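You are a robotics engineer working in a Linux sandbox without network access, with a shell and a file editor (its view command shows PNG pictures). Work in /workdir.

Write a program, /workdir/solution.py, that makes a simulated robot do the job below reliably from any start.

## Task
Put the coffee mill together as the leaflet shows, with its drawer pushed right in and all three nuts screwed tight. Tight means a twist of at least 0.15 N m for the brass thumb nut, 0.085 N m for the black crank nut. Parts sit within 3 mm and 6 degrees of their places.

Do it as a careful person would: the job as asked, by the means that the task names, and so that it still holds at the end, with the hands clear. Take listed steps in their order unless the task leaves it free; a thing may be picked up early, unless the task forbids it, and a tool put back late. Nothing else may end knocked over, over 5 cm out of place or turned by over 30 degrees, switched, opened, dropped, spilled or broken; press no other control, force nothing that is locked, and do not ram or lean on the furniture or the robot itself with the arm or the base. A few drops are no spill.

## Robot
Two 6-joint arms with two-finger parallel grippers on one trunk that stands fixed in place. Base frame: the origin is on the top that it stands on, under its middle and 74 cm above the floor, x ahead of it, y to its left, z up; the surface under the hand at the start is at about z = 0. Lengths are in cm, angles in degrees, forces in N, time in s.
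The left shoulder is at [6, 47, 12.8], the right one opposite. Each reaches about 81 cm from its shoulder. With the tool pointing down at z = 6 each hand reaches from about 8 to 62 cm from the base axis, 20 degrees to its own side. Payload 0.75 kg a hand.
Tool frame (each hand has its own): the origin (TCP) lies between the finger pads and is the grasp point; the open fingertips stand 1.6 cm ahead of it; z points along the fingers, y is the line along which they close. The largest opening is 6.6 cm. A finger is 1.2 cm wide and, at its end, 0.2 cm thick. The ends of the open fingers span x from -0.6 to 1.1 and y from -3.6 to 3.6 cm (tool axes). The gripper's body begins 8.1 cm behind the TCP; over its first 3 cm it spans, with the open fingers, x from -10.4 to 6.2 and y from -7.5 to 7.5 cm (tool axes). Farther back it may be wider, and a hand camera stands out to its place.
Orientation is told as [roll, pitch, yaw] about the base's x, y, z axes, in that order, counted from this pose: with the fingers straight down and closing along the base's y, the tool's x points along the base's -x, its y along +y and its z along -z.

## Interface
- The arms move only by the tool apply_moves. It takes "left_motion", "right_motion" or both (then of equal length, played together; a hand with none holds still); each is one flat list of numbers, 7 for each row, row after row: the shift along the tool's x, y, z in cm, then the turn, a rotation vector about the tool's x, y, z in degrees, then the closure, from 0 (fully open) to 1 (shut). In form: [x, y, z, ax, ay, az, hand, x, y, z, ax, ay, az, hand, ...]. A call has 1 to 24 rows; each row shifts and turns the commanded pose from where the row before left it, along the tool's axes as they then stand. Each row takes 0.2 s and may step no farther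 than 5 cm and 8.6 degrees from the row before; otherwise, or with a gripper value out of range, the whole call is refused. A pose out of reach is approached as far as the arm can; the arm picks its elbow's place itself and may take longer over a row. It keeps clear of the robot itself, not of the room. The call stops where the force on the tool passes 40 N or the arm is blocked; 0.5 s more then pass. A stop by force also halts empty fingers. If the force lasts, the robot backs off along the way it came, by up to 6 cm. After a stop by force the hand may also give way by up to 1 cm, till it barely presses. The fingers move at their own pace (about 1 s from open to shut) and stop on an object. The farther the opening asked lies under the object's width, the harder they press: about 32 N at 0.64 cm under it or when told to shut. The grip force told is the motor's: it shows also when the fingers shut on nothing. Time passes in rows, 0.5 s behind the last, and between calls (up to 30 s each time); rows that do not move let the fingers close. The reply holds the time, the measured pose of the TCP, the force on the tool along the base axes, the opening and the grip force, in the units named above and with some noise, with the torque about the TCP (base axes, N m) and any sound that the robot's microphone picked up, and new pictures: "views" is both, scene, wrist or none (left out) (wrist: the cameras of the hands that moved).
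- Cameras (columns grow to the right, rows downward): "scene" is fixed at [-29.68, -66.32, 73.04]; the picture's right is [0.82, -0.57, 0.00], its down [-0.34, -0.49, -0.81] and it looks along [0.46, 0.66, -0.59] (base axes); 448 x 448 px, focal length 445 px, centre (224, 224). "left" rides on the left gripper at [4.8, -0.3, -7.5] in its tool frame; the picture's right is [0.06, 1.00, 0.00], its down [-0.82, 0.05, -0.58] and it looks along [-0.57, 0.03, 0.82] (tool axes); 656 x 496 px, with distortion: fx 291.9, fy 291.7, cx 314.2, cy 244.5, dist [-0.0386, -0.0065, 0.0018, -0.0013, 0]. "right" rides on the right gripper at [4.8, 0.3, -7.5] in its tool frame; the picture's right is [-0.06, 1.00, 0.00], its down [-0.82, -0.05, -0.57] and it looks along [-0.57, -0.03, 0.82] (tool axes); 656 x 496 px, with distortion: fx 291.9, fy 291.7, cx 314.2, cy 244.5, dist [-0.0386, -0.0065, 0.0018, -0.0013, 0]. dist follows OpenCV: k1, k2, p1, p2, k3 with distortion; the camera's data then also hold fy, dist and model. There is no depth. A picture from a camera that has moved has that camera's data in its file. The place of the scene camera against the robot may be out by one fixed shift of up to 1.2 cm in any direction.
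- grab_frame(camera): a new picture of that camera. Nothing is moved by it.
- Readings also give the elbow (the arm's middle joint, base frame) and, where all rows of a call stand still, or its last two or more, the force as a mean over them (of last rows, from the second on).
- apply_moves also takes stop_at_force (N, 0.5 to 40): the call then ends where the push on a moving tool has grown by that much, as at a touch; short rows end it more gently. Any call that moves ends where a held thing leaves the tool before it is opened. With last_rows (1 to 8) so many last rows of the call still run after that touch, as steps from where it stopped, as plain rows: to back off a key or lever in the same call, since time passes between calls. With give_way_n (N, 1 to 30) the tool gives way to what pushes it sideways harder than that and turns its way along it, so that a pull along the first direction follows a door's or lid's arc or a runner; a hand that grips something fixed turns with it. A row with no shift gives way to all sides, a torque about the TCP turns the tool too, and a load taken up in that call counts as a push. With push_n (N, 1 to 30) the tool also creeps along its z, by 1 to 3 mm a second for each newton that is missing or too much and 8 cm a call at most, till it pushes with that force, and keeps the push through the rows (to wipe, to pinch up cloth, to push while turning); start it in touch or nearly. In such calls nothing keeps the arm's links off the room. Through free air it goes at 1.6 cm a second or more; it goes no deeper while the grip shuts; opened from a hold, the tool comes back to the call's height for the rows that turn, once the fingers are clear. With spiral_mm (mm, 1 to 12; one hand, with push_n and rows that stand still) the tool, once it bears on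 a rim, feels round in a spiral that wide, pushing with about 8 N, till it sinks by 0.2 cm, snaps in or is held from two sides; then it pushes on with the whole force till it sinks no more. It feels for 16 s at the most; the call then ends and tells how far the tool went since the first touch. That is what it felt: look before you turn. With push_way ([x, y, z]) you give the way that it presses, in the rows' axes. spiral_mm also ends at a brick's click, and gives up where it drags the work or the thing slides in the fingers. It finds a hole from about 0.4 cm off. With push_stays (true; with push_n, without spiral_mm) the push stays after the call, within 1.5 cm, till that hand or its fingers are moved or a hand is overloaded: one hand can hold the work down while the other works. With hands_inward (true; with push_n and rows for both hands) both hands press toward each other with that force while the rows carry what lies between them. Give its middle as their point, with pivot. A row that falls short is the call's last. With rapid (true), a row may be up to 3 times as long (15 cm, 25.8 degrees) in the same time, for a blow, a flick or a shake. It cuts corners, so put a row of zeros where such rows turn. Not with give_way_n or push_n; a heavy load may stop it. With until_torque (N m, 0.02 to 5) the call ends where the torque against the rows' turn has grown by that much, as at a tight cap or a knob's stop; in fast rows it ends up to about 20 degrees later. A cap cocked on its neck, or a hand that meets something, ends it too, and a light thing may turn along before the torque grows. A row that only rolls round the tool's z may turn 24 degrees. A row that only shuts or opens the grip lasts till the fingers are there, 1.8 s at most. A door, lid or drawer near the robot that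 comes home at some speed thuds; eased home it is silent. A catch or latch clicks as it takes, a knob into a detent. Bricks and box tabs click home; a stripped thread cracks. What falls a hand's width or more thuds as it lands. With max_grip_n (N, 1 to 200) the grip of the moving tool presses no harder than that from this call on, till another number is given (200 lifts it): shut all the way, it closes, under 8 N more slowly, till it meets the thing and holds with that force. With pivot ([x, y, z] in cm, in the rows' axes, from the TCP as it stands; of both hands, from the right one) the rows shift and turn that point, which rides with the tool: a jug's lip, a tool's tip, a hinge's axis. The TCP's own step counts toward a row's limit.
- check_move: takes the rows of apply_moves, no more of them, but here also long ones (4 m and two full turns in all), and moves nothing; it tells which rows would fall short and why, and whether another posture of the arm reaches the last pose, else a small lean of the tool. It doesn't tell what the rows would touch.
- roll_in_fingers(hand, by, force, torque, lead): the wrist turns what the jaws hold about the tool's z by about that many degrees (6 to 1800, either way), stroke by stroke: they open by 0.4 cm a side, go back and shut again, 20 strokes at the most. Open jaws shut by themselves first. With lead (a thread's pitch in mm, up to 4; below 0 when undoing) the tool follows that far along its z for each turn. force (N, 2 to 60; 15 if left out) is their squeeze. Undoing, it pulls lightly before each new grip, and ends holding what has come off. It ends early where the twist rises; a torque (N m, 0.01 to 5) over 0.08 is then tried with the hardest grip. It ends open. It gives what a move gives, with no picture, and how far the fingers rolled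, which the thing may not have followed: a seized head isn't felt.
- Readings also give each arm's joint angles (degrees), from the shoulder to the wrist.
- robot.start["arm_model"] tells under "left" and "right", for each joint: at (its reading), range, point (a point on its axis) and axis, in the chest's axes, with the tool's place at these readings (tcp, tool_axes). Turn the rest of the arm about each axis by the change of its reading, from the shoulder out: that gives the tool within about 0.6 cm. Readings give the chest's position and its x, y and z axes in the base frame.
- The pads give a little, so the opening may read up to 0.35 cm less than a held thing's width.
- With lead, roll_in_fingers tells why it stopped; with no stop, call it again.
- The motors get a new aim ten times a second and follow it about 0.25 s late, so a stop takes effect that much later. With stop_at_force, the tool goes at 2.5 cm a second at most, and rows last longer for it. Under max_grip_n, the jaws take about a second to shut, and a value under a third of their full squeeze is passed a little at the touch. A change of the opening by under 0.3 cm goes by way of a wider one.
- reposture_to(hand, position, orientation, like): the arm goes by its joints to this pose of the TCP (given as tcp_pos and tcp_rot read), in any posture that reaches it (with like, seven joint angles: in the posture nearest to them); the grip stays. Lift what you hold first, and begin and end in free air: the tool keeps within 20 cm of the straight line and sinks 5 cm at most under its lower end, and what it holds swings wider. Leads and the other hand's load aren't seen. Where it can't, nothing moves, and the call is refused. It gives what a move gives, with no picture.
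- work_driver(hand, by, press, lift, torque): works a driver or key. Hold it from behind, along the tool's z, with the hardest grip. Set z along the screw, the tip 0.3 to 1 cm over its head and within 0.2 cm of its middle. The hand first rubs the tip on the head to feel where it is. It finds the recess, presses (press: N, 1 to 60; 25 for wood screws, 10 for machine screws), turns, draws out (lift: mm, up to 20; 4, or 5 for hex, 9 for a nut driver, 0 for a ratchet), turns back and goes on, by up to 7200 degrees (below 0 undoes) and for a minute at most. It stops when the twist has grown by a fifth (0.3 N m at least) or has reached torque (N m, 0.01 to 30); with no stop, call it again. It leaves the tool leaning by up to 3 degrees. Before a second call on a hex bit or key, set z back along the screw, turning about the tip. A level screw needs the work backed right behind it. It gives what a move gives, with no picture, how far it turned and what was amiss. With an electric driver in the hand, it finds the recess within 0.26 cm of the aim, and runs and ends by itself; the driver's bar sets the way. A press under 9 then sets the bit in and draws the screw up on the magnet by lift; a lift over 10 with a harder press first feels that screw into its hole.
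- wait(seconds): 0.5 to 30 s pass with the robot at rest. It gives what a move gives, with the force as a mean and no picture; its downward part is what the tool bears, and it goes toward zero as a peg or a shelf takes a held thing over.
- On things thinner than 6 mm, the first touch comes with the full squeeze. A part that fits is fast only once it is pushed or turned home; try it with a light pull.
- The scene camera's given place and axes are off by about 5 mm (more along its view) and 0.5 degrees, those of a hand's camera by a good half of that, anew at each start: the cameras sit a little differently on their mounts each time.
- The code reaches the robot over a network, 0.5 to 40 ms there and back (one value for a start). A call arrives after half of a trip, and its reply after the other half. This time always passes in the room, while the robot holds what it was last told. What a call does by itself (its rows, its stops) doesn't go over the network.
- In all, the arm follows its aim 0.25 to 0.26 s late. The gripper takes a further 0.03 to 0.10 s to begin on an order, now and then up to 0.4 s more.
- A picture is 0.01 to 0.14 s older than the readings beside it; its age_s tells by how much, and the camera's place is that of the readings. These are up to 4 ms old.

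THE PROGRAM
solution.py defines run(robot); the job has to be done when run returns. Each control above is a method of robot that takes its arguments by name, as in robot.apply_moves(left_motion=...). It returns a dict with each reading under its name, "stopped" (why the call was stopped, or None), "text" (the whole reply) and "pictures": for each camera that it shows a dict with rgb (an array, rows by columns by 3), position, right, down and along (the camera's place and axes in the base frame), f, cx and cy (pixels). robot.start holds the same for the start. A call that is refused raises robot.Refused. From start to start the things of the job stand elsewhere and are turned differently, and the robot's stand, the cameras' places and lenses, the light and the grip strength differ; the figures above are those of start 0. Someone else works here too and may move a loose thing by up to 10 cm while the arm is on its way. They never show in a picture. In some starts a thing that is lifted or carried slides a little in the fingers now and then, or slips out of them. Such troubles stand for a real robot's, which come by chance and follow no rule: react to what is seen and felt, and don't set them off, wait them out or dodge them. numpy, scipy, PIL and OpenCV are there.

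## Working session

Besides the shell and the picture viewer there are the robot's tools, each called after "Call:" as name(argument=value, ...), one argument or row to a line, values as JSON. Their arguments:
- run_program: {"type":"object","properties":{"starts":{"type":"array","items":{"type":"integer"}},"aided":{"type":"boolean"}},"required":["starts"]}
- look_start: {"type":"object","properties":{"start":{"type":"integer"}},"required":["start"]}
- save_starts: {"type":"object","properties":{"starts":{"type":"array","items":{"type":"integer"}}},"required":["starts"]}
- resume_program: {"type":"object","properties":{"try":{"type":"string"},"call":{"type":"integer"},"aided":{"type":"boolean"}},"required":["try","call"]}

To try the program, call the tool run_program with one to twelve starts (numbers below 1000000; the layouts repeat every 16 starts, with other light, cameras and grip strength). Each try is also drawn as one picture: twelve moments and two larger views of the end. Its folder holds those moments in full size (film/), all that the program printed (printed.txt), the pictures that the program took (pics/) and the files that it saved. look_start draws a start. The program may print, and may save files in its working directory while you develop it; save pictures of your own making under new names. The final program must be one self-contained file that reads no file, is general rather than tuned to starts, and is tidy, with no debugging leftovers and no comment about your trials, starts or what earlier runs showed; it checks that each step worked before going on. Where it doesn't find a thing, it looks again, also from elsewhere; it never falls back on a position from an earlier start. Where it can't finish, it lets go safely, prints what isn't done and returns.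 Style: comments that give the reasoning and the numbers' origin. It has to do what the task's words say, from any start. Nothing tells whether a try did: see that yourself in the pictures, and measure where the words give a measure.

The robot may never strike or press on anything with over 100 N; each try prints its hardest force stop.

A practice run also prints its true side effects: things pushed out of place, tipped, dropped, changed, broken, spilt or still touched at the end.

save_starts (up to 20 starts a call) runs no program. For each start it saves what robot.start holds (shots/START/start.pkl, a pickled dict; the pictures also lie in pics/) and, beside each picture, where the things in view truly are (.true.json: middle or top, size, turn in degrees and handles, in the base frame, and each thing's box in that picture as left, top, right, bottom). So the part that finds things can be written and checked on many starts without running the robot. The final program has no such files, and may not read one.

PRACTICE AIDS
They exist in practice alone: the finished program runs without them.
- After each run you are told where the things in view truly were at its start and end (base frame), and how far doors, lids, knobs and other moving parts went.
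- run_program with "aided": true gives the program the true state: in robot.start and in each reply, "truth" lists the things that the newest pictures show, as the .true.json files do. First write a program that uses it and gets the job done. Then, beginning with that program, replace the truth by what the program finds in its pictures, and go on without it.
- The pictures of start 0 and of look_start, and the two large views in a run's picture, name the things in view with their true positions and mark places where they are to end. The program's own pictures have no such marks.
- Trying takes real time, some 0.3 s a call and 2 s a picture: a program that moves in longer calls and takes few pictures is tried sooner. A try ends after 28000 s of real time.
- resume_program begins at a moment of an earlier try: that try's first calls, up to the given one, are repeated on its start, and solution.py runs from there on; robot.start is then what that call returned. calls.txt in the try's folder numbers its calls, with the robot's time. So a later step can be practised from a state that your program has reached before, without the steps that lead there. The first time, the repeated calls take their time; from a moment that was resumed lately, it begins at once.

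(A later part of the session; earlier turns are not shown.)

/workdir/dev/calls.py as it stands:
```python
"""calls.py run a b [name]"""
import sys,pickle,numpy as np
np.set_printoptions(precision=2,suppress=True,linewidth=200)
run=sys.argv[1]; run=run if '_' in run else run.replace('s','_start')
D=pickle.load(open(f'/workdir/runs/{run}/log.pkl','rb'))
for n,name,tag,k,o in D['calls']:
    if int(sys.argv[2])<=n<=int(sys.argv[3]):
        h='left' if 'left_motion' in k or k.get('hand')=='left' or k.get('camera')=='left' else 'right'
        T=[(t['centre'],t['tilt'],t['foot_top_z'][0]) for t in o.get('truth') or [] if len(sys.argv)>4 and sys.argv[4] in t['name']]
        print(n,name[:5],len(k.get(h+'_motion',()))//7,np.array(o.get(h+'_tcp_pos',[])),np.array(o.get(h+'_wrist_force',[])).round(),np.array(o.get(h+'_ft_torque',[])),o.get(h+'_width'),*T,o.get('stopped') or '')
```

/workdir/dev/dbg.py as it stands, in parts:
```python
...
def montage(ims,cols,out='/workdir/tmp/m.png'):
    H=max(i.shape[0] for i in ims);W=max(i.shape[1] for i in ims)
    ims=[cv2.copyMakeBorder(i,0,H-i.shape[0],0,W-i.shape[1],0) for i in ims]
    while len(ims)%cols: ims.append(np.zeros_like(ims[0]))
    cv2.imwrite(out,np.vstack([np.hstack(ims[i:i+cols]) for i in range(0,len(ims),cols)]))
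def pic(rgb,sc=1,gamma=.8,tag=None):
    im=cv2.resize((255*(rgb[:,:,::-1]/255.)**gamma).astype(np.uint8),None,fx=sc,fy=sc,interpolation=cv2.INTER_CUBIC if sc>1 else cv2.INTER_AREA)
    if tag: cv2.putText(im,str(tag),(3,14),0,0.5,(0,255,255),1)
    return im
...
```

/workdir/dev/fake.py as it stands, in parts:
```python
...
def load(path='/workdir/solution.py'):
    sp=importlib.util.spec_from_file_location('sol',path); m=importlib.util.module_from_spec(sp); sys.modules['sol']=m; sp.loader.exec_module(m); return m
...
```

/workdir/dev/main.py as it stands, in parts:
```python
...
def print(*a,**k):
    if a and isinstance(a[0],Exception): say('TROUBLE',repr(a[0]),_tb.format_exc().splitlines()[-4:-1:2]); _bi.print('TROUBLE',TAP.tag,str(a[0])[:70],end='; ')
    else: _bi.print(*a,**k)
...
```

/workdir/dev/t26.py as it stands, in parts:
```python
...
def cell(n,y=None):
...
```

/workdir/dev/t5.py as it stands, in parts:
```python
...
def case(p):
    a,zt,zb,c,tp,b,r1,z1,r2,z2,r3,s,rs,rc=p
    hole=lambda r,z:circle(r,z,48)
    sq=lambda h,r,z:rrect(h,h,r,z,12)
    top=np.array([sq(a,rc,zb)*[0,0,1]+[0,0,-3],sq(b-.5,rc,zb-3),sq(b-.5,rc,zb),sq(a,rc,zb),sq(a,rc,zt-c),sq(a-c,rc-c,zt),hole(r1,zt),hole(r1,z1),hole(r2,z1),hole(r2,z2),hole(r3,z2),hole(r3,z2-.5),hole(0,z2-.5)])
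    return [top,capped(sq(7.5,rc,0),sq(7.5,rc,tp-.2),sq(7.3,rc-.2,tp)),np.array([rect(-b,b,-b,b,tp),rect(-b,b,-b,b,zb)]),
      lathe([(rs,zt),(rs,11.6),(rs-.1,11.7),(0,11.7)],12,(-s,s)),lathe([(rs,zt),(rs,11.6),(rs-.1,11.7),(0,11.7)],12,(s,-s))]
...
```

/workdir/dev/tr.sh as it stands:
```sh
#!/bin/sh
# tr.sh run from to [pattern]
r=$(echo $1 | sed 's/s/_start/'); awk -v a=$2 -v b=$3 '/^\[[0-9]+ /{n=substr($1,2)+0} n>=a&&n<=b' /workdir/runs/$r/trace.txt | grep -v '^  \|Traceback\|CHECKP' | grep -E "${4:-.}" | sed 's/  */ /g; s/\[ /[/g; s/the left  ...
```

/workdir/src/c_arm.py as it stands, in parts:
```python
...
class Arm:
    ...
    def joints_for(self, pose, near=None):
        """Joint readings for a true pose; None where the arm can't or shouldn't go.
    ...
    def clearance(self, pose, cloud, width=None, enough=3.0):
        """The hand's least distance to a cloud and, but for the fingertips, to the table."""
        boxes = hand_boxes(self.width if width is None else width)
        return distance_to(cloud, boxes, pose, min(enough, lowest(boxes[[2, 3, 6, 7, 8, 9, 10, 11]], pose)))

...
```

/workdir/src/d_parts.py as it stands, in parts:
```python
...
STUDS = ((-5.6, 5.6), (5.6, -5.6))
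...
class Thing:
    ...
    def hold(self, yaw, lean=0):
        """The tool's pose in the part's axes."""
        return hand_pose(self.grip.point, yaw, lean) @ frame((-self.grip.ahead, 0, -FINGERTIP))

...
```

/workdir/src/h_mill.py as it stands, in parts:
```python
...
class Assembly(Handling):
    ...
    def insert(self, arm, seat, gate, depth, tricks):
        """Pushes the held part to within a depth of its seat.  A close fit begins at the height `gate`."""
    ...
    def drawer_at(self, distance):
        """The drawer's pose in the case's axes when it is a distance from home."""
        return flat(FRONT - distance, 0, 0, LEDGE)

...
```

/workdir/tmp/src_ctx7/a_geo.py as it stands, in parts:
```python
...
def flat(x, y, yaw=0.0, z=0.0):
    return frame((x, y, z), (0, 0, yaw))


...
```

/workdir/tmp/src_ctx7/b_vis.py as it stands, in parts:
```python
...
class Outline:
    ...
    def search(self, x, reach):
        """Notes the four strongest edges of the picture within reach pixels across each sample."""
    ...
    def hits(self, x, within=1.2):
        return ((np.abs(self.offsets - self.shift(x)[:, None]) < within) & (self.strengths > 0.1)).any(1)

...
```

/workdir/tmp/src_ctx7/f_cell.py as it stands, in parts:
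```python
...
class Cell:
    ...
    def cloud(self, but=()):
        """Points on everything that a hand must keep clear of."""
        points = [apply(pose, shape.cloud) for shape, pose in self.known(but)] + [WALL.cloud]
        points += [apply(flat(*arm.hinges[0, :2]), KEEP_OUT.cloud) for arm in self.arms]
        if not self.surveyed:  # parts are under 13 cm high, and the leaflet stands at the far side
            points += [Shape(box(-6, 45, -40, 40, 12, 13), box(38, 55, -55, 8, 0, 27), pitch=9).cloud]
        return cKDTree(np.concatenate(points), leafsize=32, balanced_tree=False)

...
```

View /workdir/tmp/m1.png

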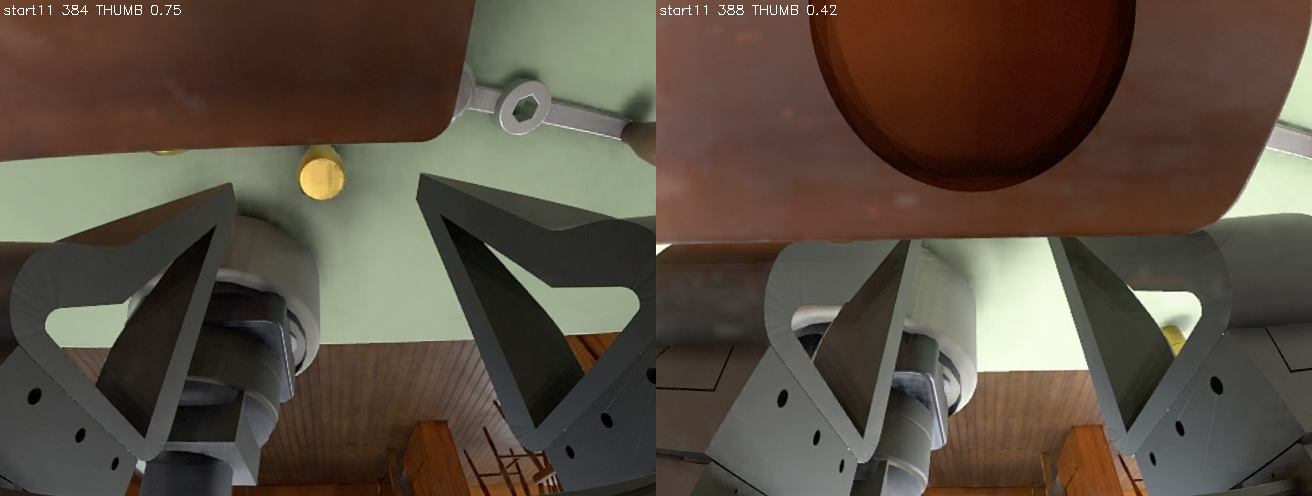

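View /workdir/runs/025_start10/film.png

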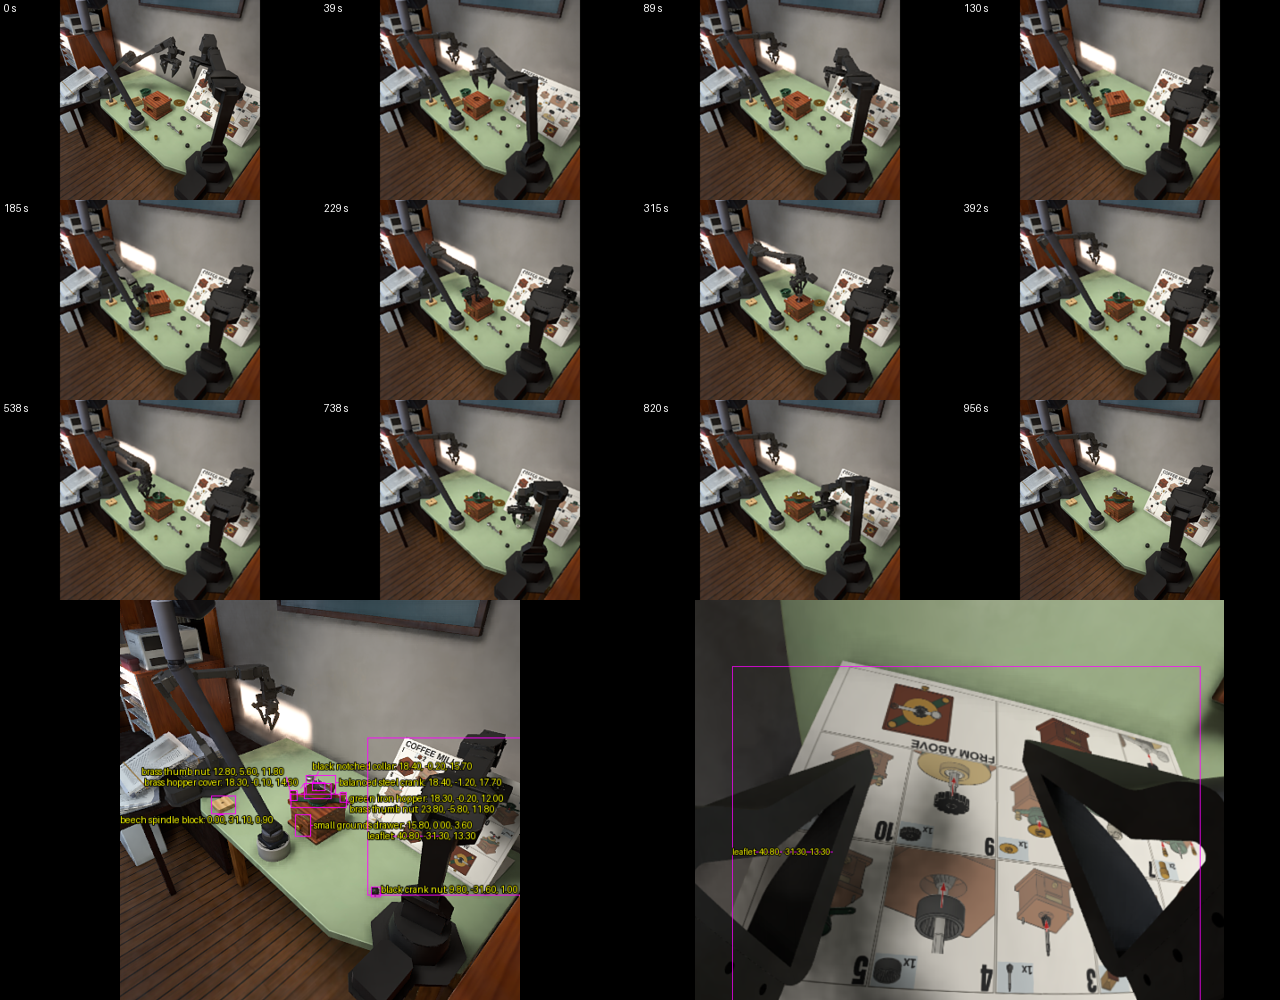

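```bash
cd /workdir; python - <<'E'
import pickle,glob,collections,re,numpy as np
np.set_printoptions(precision=0,suppress=True)
best=collections.defaultdict(lambda:{'left':(0,),'right':(0,)}); hits=collections.defaultdict(list)
for f in sorted(glob.glob('runs/0[12]*/log.pkl')):
    D=pickle.load(open(f,'rb')); s=int(f.split('start')[1].split('/')[0])
    for n,name,tag,k,o in D.get('calls') or []:
        for h in('left','right'):
            if h+'_elbow' in o:
                e=o[h+'_elbow']; j=o[h+'_joint angles']
                if abs(e[1])>best[s][h][0]: best[s][h]=(round(abs(e[1]),1),round(e[0]),round(j[0]),round(j[1]),tag[:9])
        m=re.search(r'the (\w+) (.*) leant on something, up to (\d+)',o.get('text',''))
        if m and len(hits[f])<2: hits[f].append((n,tag,m[1],m[2],m[3],o[m[1]+'_elbow'],o[m[1]+'_joint angles'][:2]))
for s in sorted(best): print(s,best[s])
for f,h in hits.items():
    if h: print(f,h)
E
cat > dev/t30.py <<'E'
import sys; sys.path.insert(0,'/workdir/dev')
from dbg import *
ims=[]
for n in range(16):
    s=pickle.load(open(f'/workdir/shots/{n}/start.pkl','rb')); ims.append(pic(s['pictures']['scene']['rgb'],.8,.7,str(n)))
montage(ims,4)
E
python dev/t30.py
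```

```text
0 {'left': (55.1, 6, 92, -26, 'spindle'), 'right': (52.3, 5, 84, -21, 'survey')}
1 {'left': (56.0, 6, 90, -28, 'spindle'), 'right': (52.5, 6, 85, -21, 'survey')}
2 {'left': (52.6, 6, 84, -21, 'survey'), 'right': (55.4, 6, 92, -27, 'crank nut')}
3 {'left': (55.4, 6, 94, -27, 'spindle'), 'right': (53.6, 6, 85, -23, 'first thu')}
4 {'left': (55.0, 7, 96, -27, 'spindle'), 'right': (52.3, 6, 84, -21, 'survey')}
5 {'left': (57.1, 6, 86, -30, 'spindle'), 'right': (55.2, 6, 91, -26, 'bush')}
6 {'left': (55.1, 7, 100, -26, 'spindle'), 'right': (52.5, 5, 84, -22, 'survey')}
7 {'left': (52.3, 5, 84, -21, 'survey'), 'right': (52.0, 5, 83, -21, 'survey')}
8 {'left': (52.6, 1, 47, -25, 'thumb nut'), 'right': (54.0, 9, 109, -25, 'crank nut')}
9 {'left': (52.5, 6, 84, -21, 'survey'), 'right': (52.6, 5, 83, -21, 'survey')}
10 {'left': (54.2, 11, 124, -28, 'spindle'), 'right': (55.3, 5, 79, -27, 'crank nut')}
11 {'left': (55.4, 7, 99, -27, 'spindle'), 'right': (52.6, 5, 84, -22, 'survey')}
12 {'left': (55.6, 5, 81, -28, 'spindle'), 'right': (53.0, 5, 84, -22, 'survey')}
13 {'left': (55.0, 4, 80, -26, 'spindle'), 'right': (51.9, 6, 84, -20, 'survey')}
14 {'left': (55.0, 3, 67, -28, 'ring burr'), 'right': (52.1, 6, 84, -21, 'survey')}
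15 {'left': (52.9, 5, 83, -22, 'survey'), 'right': (52.1, 5, 85, -21, 'survey')}
runs/011_start8/log.pkl [(1, 'bush', 'right', 'upper arm', '13', [11.25, -39.61, 42.36], [53.7, 5.7])]
runs/021_start5/log.pkl [(572, 'bush', 'right', 'upper arm', '5', [6.26, -54.19, 42.43], [92.1, -25.0]), (645, 'bush', 'right', 'upper arm', '10', [6.19, -54.89, 42.57], [91.0, -26.5])]
runs/025_start10/log.pkl [(738, 'crank nut', 'right', 'upper arm', '43', [6.22, -54.93, 42.76], [89.7, -25.9]), (739, 'crank nut', 'right', 'upper arm', '6', [6.22, -54.93, 42.76], [89.7, -25.9])]
```

View /workdir/tmp/m.png

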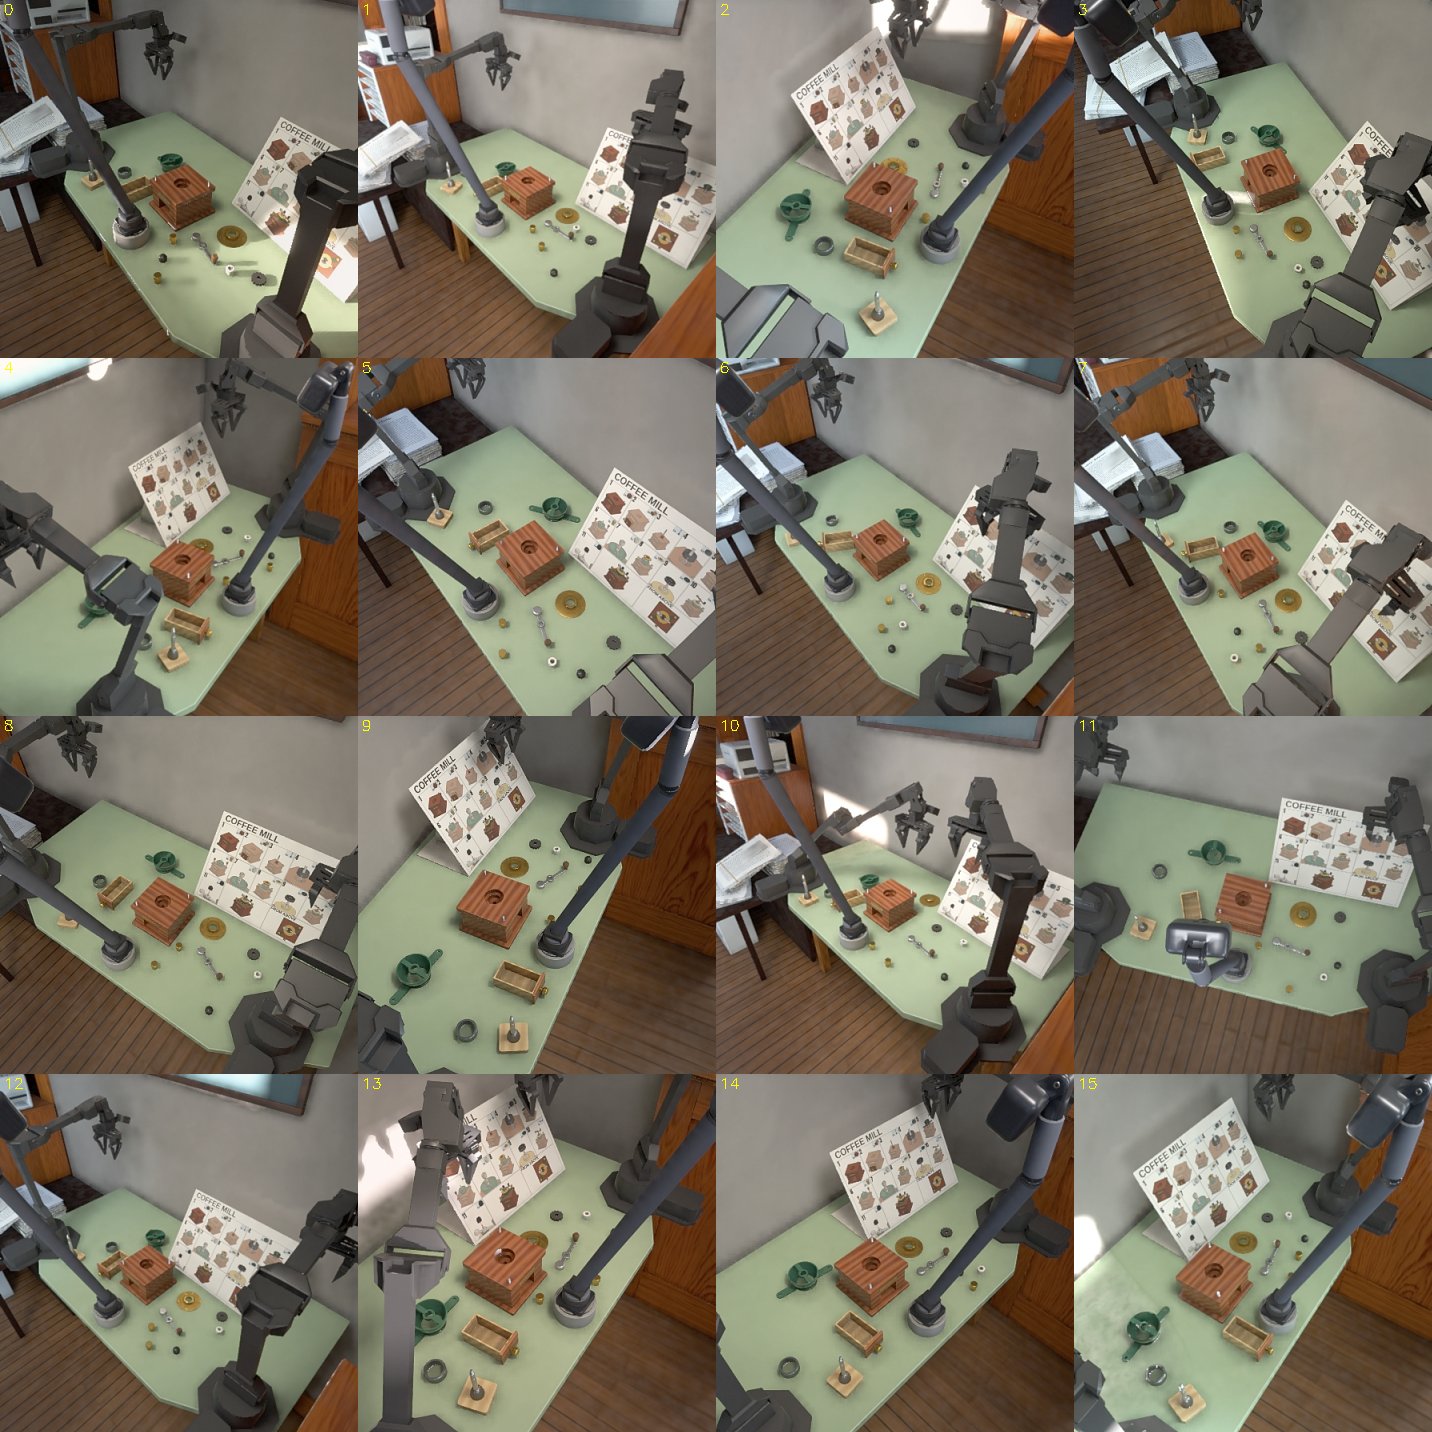

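```bash
cd /workdir/dev; W=250 ./tr.sh 025s5 1 999 'STOP' | grep -v SANK; W=250 ./tr.sh 025s4 1 999 'TROUBLE';  W=250 ./tr.sh 025s12 1 999 'TROUBLE'; cat > t31.py <<'E'
from t26 import *
c=cell(13,2); c.case.pose=flat(18.5,0)
for p,s in ((c.drawer,c.drawer_at(0)),(c.spindle,flat(0,0,0,6.4)),(c.burr,flat(0,0,0,8.6)),(c.hopper,flat(0,0,-45,10)),(c.thumb_nuts[1],flat(*STUDS[0],0,10.42))): c.mounted[p]=s; p.pose=None
t=c.thumb_nuts[0]; t.pose=flat(8.1,2.5); cloud=c.cloud(but=[t])
for play in (1.6,.9):
  print('play',play)
  for lean in (-60,-48,-35,-24,-12,0,12,24,35,48,60):
    row=[]
    for yaw in range(-180,180,15):
        pose=t.pose@t.hold(yaw,lean); r=c.left.clearance(pose,cloud,2.06+play,1.5); ok=''.join(a.name[0] for a in c.arms if a.joints_for(pose) is not None)
        if r>0: row.append('%d:%.1f%s'%(yaw,r,ok))
    print(lean,' '.join(row))
E
python t31.py
```

```text
[431 538] STOP the torque grew by the amount asked; the commanded pose is now the measured one
[529 695] STOP the torque grew by the amount asked; the commanded pose is now the measured one
[726 909] STOP the force on the tool passed its limit at 45 N (the readings are from after the stop); the commanded pose is now the me
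[820 1069] STOP the torque grew by the amount asked; the commanded pose is now the measured one
[751 940] TROUBLE Trouble("the right arm can't go straight to [18.5 0.4 21.2]") [' ~~~~~~~~~^^^^^^^^^^^^^^^^^^^^^^^^^^^^', ' raise Trouble(f"the {self.name} arm can\'t go straight to {goal[:3, 3].round(1)}")']
[797 1029] TROUBLE Trouble('the crank nut is not down on its seat') [' ~~~~~~~~~~~~~^^^^^^^^^^^^^^^^^^^^^^^^^^^^^^^^^^^^^^^^', ' raise Trouble(f"the {nut.name} is not down on its seat")']
[807 1045] TROUBLE Trouble('the right arm falls short of its way') [' ~~~~~~~~~~^^^^^^^^^^^^^^^^^^^^^^^^^^^^^^^^^^^^^^^^^^^^^^^^^^^^^^^^^^^^^^^^^^^^^^^^^^^^^^^^^^^^^^^^^^^^^', ' raise Trouble(stopped)']
play 1.6
-60 -75:0.0
-48 
-35 
-24 
-12 
0 
12 
24 
35 
48 
60 
play 0.9
-60 -75:0.3
-48 -75:0.2
-35 
-24 
-12 
0 
12 
24 
35 
48 105:0.2
60 
```

```bash
cd /workdir/dev; cat > t31.py <<'E'
from t26 import *
c=cell(13,2)
t=c.thumb_nuts[0]; t.pose=flat(8.1,2.5)
def table():
  cloud=c.cloud(but=[t]); print('case',c.case.pose[:2,3],len(c.mounted))
  for lean in (-48,-35,-24,-12,0,12,24,35,48):
    row=[]
    for yaw in range(-180,180,15):
        pose=t.pose@t.hold(yaw,lean); r=c.left.clearance(pose,cloud,2.06+1.6,1.5); ok=''.join(a.name[0] for a in c.arms if a.joints_for(pose) is not None)
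        if r>0.2: row.append('%d:%.1f%s'%(yaw,r,ok))
    if row: print('  ',lean,' '.join(row))
table()
for p,s in ((c.drawer,c.drawer_at(0)),(c.spindle,flat(0,0,0,6.4)),(c.burr,flat(0,0,0,8.6)),(c.hopper,flat(0,0,-45,10)),(c.thumb_nuts[1],flat(*STUDS[0],0,10.42))): c.mounted[p]=s; p.pose=None
for x,y in ((20.5,0),(21.5,0),(22.5,1)): c.case.pose=flat(x,y); table()
E
python t31.py; cd ..; W=200 dev/tr.sh 025s5 712 735; W=200 dev/tr.sh 025s4 742 756;  W=200 dev/tr.sh 025s12 785 812
```

```text
case [18.5  2. ] 0
case [20.5  0. ] 5
   -48 -90:0.4
   48 90:0.4
case [21.5  0. ] 5
   -48 -90:0.4
   48 90:0.4
case [22.5  1. ] 5
   -48 -90:0.3
   48 90:0.3
[712 896] spot right crank nut -> 0.18 (9.11 -31.52 -0.17 y0.0 t0.0) 0.66 TRUE [9.2, -31.5] y-80 t0 z0.0
[715 899] glide -> True (1.1, 1.5) [-0.02 0.03 1.06 -0.04 0.12 -0.21] F [-0. 2. 5.]
[716 899] spot right crank nut -> 0.02 (9.12 -31.54 -0.23 y0.6 t0.0) 0.62 TRUE [9.2, -31.5] y-80 t0 z0.0
[725 908] glide -> True (0,) [0.01 -0.05 0.1 -0.01 -0.1 -0.41] F [-0. -9. 37.]
[726 909] STOP the force on the tool passed its limit at 45 N (the readings are from after the stop); the commanded pose is now the me
[731 917] reach_for -> right (-0.16 0.16 1.82 y-45.0 t12.0)
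[732 917] spot right crank nut -> 0.31 (9.40 -31.68 -0.18 y-0.8 t0.0) 0.85 TRUE [9.4, -31.6] y-78 t0 z0.0
[734 919] glide -> False (1.1, 1.5) [-0.13 0.06 3.51 -0.19 0.14 0.58] F [-1. 7. -2.]
[746 935] glide -> True (1.45,) [0.07 0. 1.55 -0.08 0. 0.04] F [4. 18. 5.] TRUE [18.3, -0.1] y-80 t0 z18.7
[746 935] line_up -> (18.40 0.02 18.92 y77.7 t0.3)
[748 938] press -> None {} (18.39 0.05 19.59 y77.7 t0.4) F [5. 16. 8.] TRUE [18.3, -0.1] y-80 t1 z17.8 []
[749 938] check_load -> fit 0.76/66 [0.17 -0.01 -0.35 0.03 -15.1 -1.67] w2.07 grasp [-0.08 -0.01 1.29] TRUE [18.3, -0.1] y-80 t1 z17.8
[749 938] sight -> (18.49 0.15 0.06 y-0.4 t0.2) 0.85 TRUE [18.3, 0.0] y-91 t0 z0.0
[749 938] SUNK 0.667 [-0.04 0.02 1.16 15.62 -3.47 1.65] TRUE [18.3, -0.1] y-80 t1 z17.8
[751 940] check_load -> fit 0.73/66 [-0. -0.01 0.01 0.02 0.19 0.25] w2.01 grasp [-0.08 -0.02 1.3 ] TRUE [18.2, -0.1] y-80 t1 z18.9
[751 940] sight -> (18.52 0.22 0.16 y-0.4 t0.5) 0.85 TRUE [18.3, 0.0] y-91 t0 z0.0
[751 940] TROUBLE Trouble("the right arm can't go straight to [18.5 0.4 21.2]") [' ~~~~~~~~~^^^^^^^^^^^^^^^^^^^^^^^^^^^^', ' raise Trouble(f"the {self.name} arm can\'t go straight to {goal[:3, 3].roun
[785 1018] TWIST 78.930 0.099 TRUE [18.4, 0.5] y-112 t1 z17.2 TRUE [18.4, 0.4] y-173 t1 z6.3 TRUE [18.3, -0.5] y-97 t1 z16.0 []
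[786 1018] TWIST 81.658 0.129 TRUE [18.4, 0.5] y-114 t1 z17.2 TRUE [18.4, 0.4] y-175 t1 z6.3 TRUE [18.3, -0.5] y-98 t1 z16.0 []
[787 1019] TWIST 83.854 0.129 TRUE [18.4, 0.5] y-117 t1 z17.2 TRUE [18.4, 0.4] y-176 t1 z6.3 TRUE [18.3, -0.5] y-98 t1 z16.0 []
[788 1020] TWIST 86.444 0.169 TRUE [18.4, 0.5] y-119 t1 z17.2 TRUE [18.4, 0.4] y-178 t1 z6.3 TRUE [18.3, -0.5] y-98 t1 z16.0 []
[791 1024] SETTLED TRUE [18.4, 0.4] y-156 t1 z6.3 TRUE [18.4, 0.4] y-152 t0 z15.2 TRUE [18.4, -0.6] y-89 t0 z16.1 TRUE [18.4, 0.5] y-97 t1 z17.2
[795 1028] sight -> (18.00 -0.19 -0.09 y-2.6 t1.3) 0.91 TRUE [18.4, 0.3] y-91 t0 z0.0
[795 1028] inspect -> fit 0.73/76 [-0.17 0.02 0.6 0.6 -2.48 -0. ] crank nut (-0.16 0.07 17.68 y-15.0 t2.6) TRUE [18.4, 0.4] y-97 t1 z17.2
[797 1029] sight -> (17.99 -0.21 -0.10 y-2.5 t1.4) 0.89 TRUE [18.4, 0.3] y-91 t0 z0.0
[797 1029] inspect -> fit 0.69/67 [-0.15 0.02 0.72 1.16 -2.1 0.02] crank nut (-0.14 0.06 17.80 y-15.0 t2.4) TRUE [18.4, 0.4] y-97 t1 z17.2
[797 1029] check_seat left crank nut 0.60 -> False (18.20 0.10 17.70 y-17.5 t1.3)
[797 1029] TROUBLE Trouble('the crank nut is not down on its seat') [' ~~~~~~~~~~~~~^^^^^^^^^^^^^^^^^^^^^^^^^^^^^^^^^^^^^^^^', ' raise Trouble(f"the {nut.name} is not down on its seat")']
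[807 1045] TROUBLE Trouble('the right arm falls short of its way') [' ~~~~~~~~~~^^^^^^^^^^^^^^^^^^^^^^^^^^^^^^^^^^^^^^^^^^^^^^^^^^^^^^^^^^^^^^^^^^^^^^^^^^^^^^^^^^^^^^^^^^^^^', ' raise Trouble(stopped)
```

```bash
cd /workdir; python dev/calls.py 025s5 716 735 'crank nut' | cut -c1-200; for r in 021s0 021s2 021s7 022s1 022s6 022s8 025s3 025s4 025s5 025s9 025s10 025s12 025s14; do echo -n "$r: "; awk '/STROKE/{n++} /DRIFT/{d++} /DONE.*nut/{printf "%d(%d) ",n,d; n=0;d=0}' runs/${r/s/_start}/trace.txt; grep "inspect.* nut" runs/${r/s/_start}/trace.txt | sed 's/.*fit \([0-9.]*\)[^[]*\[ *\([^ ]*\) *\([^ ]*\) *\([^ ]*\).*/\1:\4/' | tr '\n' ' '; echo; done; python dev/show.py -zCRANK_NUT 025s4:739,749 025s12:795,797 -c4 -s0.6; W=200 dev/tr.sh 025s4 728 741
```

```text
716 grab_ 0 [] [] [] None ([9.2, -31.5, 1.0], 0, 0.0) 
717 apply 2 [  9.5  -31.1    2.29] [-1.  0.  4.] [-0.25  0.14 -0.08] 4.1 ([9.2, -31.5, 1.0], 0, 0.0) 
718 apply 2 [  9.49 -31.13   2.02] [2. 0. 5.] [-0.22  0.14 -0.05] 4.1 ([9.2, -31.5, 1.0], 0, 0.0) 
719 apply 2 [  9.55 -31.12   1.74] [-0.  2.  4.] [-0.23 -0.02  0.03] 4.1 ([9.2, -31.5, 1.0], 0, 0.0) 
720 apply 2 [  9.5  -31.21   1.59] [ 2.  2. 14.] [-0.31  0.07 -0.08] 4.1 ([9.2, -31.5, 1.0], 0, 0.0) 
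721 apply 2 [  9.5  -31.21   1.59] [ 0. -3. 18.] [-0.31 -0.03 -0.03] 4.1 ([9.2, -31.5, 1.0], 0, 0.0) 
722 apply 2 [  9.5  -31.21   1.59] [ 0. -4. 24.] [-0.39  0.    0.01] 4.1 ([9.2, -31.5, 1.0], 0, 0.0) 
723 apply 2 [  9.5  -31.2    1.59] [ -2. -14.  24.] [-0.05 -0.64 -0.04] 4.11 ([9.2, -31.5, 1.0], 0, 0.0) 
724 apply 2 [  9.49 -31.19   1.58] [ 0. -7. 30.] [-0.53 -0.32 -0.14] 4.11 ([9.2, -31.5, 1.0], 0, 0.0) 
725 apply 2 [  9.49 -31.19   1.58] [-0. -9. 37.] [-0.56 -0.26 -0.15] 4.11 ([9.2, -31.5, 1.0], 0, 0.0) 
726 apply 1 [  8.83 -30.98   1.58] [-10.   1.  10.] [ 0.08 -0.19  0.05] 3.8 ([9.4, -31.6, 1.0], 0, 0.0) stopped in row 1 (right hand): the force on the tool passed its limit at 45 N (the readings are 
727 apply 1 [  8.76 -30.92   1.63] [-0.  1.  1.] [-0.03  0.1  -0.09] 5.17 ([9.4, -31.6, 1.0], 0, 0.0) 
728 apply 5 [  9.5  -31.33   5.28] [-0.  1. -6.] [ 0.34  0.   -0.01] 5.17 ([9.4, -31.6, 1.0], 0, 0.0) 
729 check 24 [] [] [] None ([9.4, -31.6, 1.0], 0, 0.0) 
730 check 24 [] [] [] None ([9.4, -31.6, 1.0], 0, 0.0) 
731 apply 21 [  9.36 -31.37   5.14] [0. 1. 5.] [-0.29  0.06 -0.09] 6.58 ([9.4, -31.6, 1.0], 0, 0.0) 
732 grab_ 0 [] [] [] None ([9.4, -31.6, 1.0], 0, 0.0) 
733 apply 2 [  9.33 -31.42   5.1 ] [-0.  6. -1.] [ 0.05 -0.08  0.03] 6.58 ([9.4, -31.6, 1.0], 0, 0.0) 
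734 apply 2 [  9.35 -31.42   5.1 ] [-1.  7. -2.] [ 0.01 -0.06  0.04] 4.07 ([9.4, -31.6, 1.0], 0, 0.0) 
735 apply 5 [  9.26 -31.56   8.68] [ 0.  1. -6.] [ 0.29 -0.08  0.06] 4.07 ([9.4, -31.6, 1.0], 0, 0.0) 
021s0: 7(0) 7(3) 9(1) 0.80:0.25 0.81:0.08 0.84:0.29 
021s2: 8(5) 7(1) 9(3) 0.77:0.15 0.86:0.14 0.75:0.41 
021s7: 7(2) 8(0) 7(3) 0.80:0.14 0.81:0.11 0.71:-0.02 
022s1: 7(0) 8(0) 7(0) 0.80:0.15 0.87:0.14 0.72:0.4 
022s6: 7(0) 7(0) 7(0) 0.73:0.25 0.83:0.07 0.79:0.35 
022s8: 9(1) 7(0) 7(0) 0.73:0.29 0.76:0.09 0.81:0.18 
025s3: 8(0) 7(0) 7(0) 0.81:0.2 0.74:0.04 0.81:0.29 
025s4: 7(0) 7(0) 7(1) 0.75:0.22 0.77:0.15 0.74:-0.04 
025s5: 8(0) 8(0) 7(0) 0.85:0.29 0.79:0.19 0.72:0.18 
025s9: 7(0) 8(0) 7(0) 0.79:0.29 0.80:0.08 0.71:0.23 
025s10: 8(0) 7(0) 0.74:0.19 0.80:0.1 
025s12: 7(0) 8(0) 8(0) 0.77:0.28 0.85:0.14 0.73:0.6 0.69:0.72 0.67:-0.5 
025s14: 8(0) 8(0) 8(0) 0.78:0.22 0.87:0.15 0.69:0.53 
[728 917] spot right crank nut -> 0.00 (1.59 -25.05 -0.05 y-3.7 t0.0) 0.69 TRUE [1.1, -25.0] y-54 t0 z0.0
[733 922] glide -> True (0,) [-0.03 -0.06 0.04 0.25 -0.02 -0.01] F [-1. -0. 6.]
[736 924] check_load -> fit 0.71/58 [-0.05 -0.01 0.02 0. -0.29 -0.03] w2.07 grasp [-0.12 -0.01 1.7 ] TRUE [1.1, -24.9] y-53 t0 z2.7
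[740 929] check_load -> fit 0.69/57 [-0.01 -0. 0.01 0.03 -0.15 0.07] w2.07 grasp [-0.13 -0.01 1.71] TRUE [18.6, -0.2] y-81 t2 z18.7
[740 929] sight -> (18.49 0.21 0.13 y-0.4 t0.3) 0.93 TRUE [18.3, 0.0] y-91 t0 z0.0Traceback (most recent call last):
  File "/workdir/dev/show.py", line 32, in <module>
    run,ns=a.split(':'); run=run if '_' in run else run.replace('s','_start'); ims+=show(run,[int(x) for x in ns.split(',')],zoom,sc,dot)
                                                                                    ~~~~^^^^^^^^^^^^^^^^^^^^^^^^^^^^^^^^^^^^^^^^^^^^^^^^^
  File "/workdir/dev/show.py", line 7, in show
    d=D['log'][n] if n<0 else [e for e in D['log'] if e['n']==n][0]; n=d['n']; rgb=cv2.imdecode(d['pic']['rgb'],1)
                              ~~~~~~~~~~~~~~~~~~~~~~~~~~~~~~~~~~^^^
IndexError: list index out of range
```

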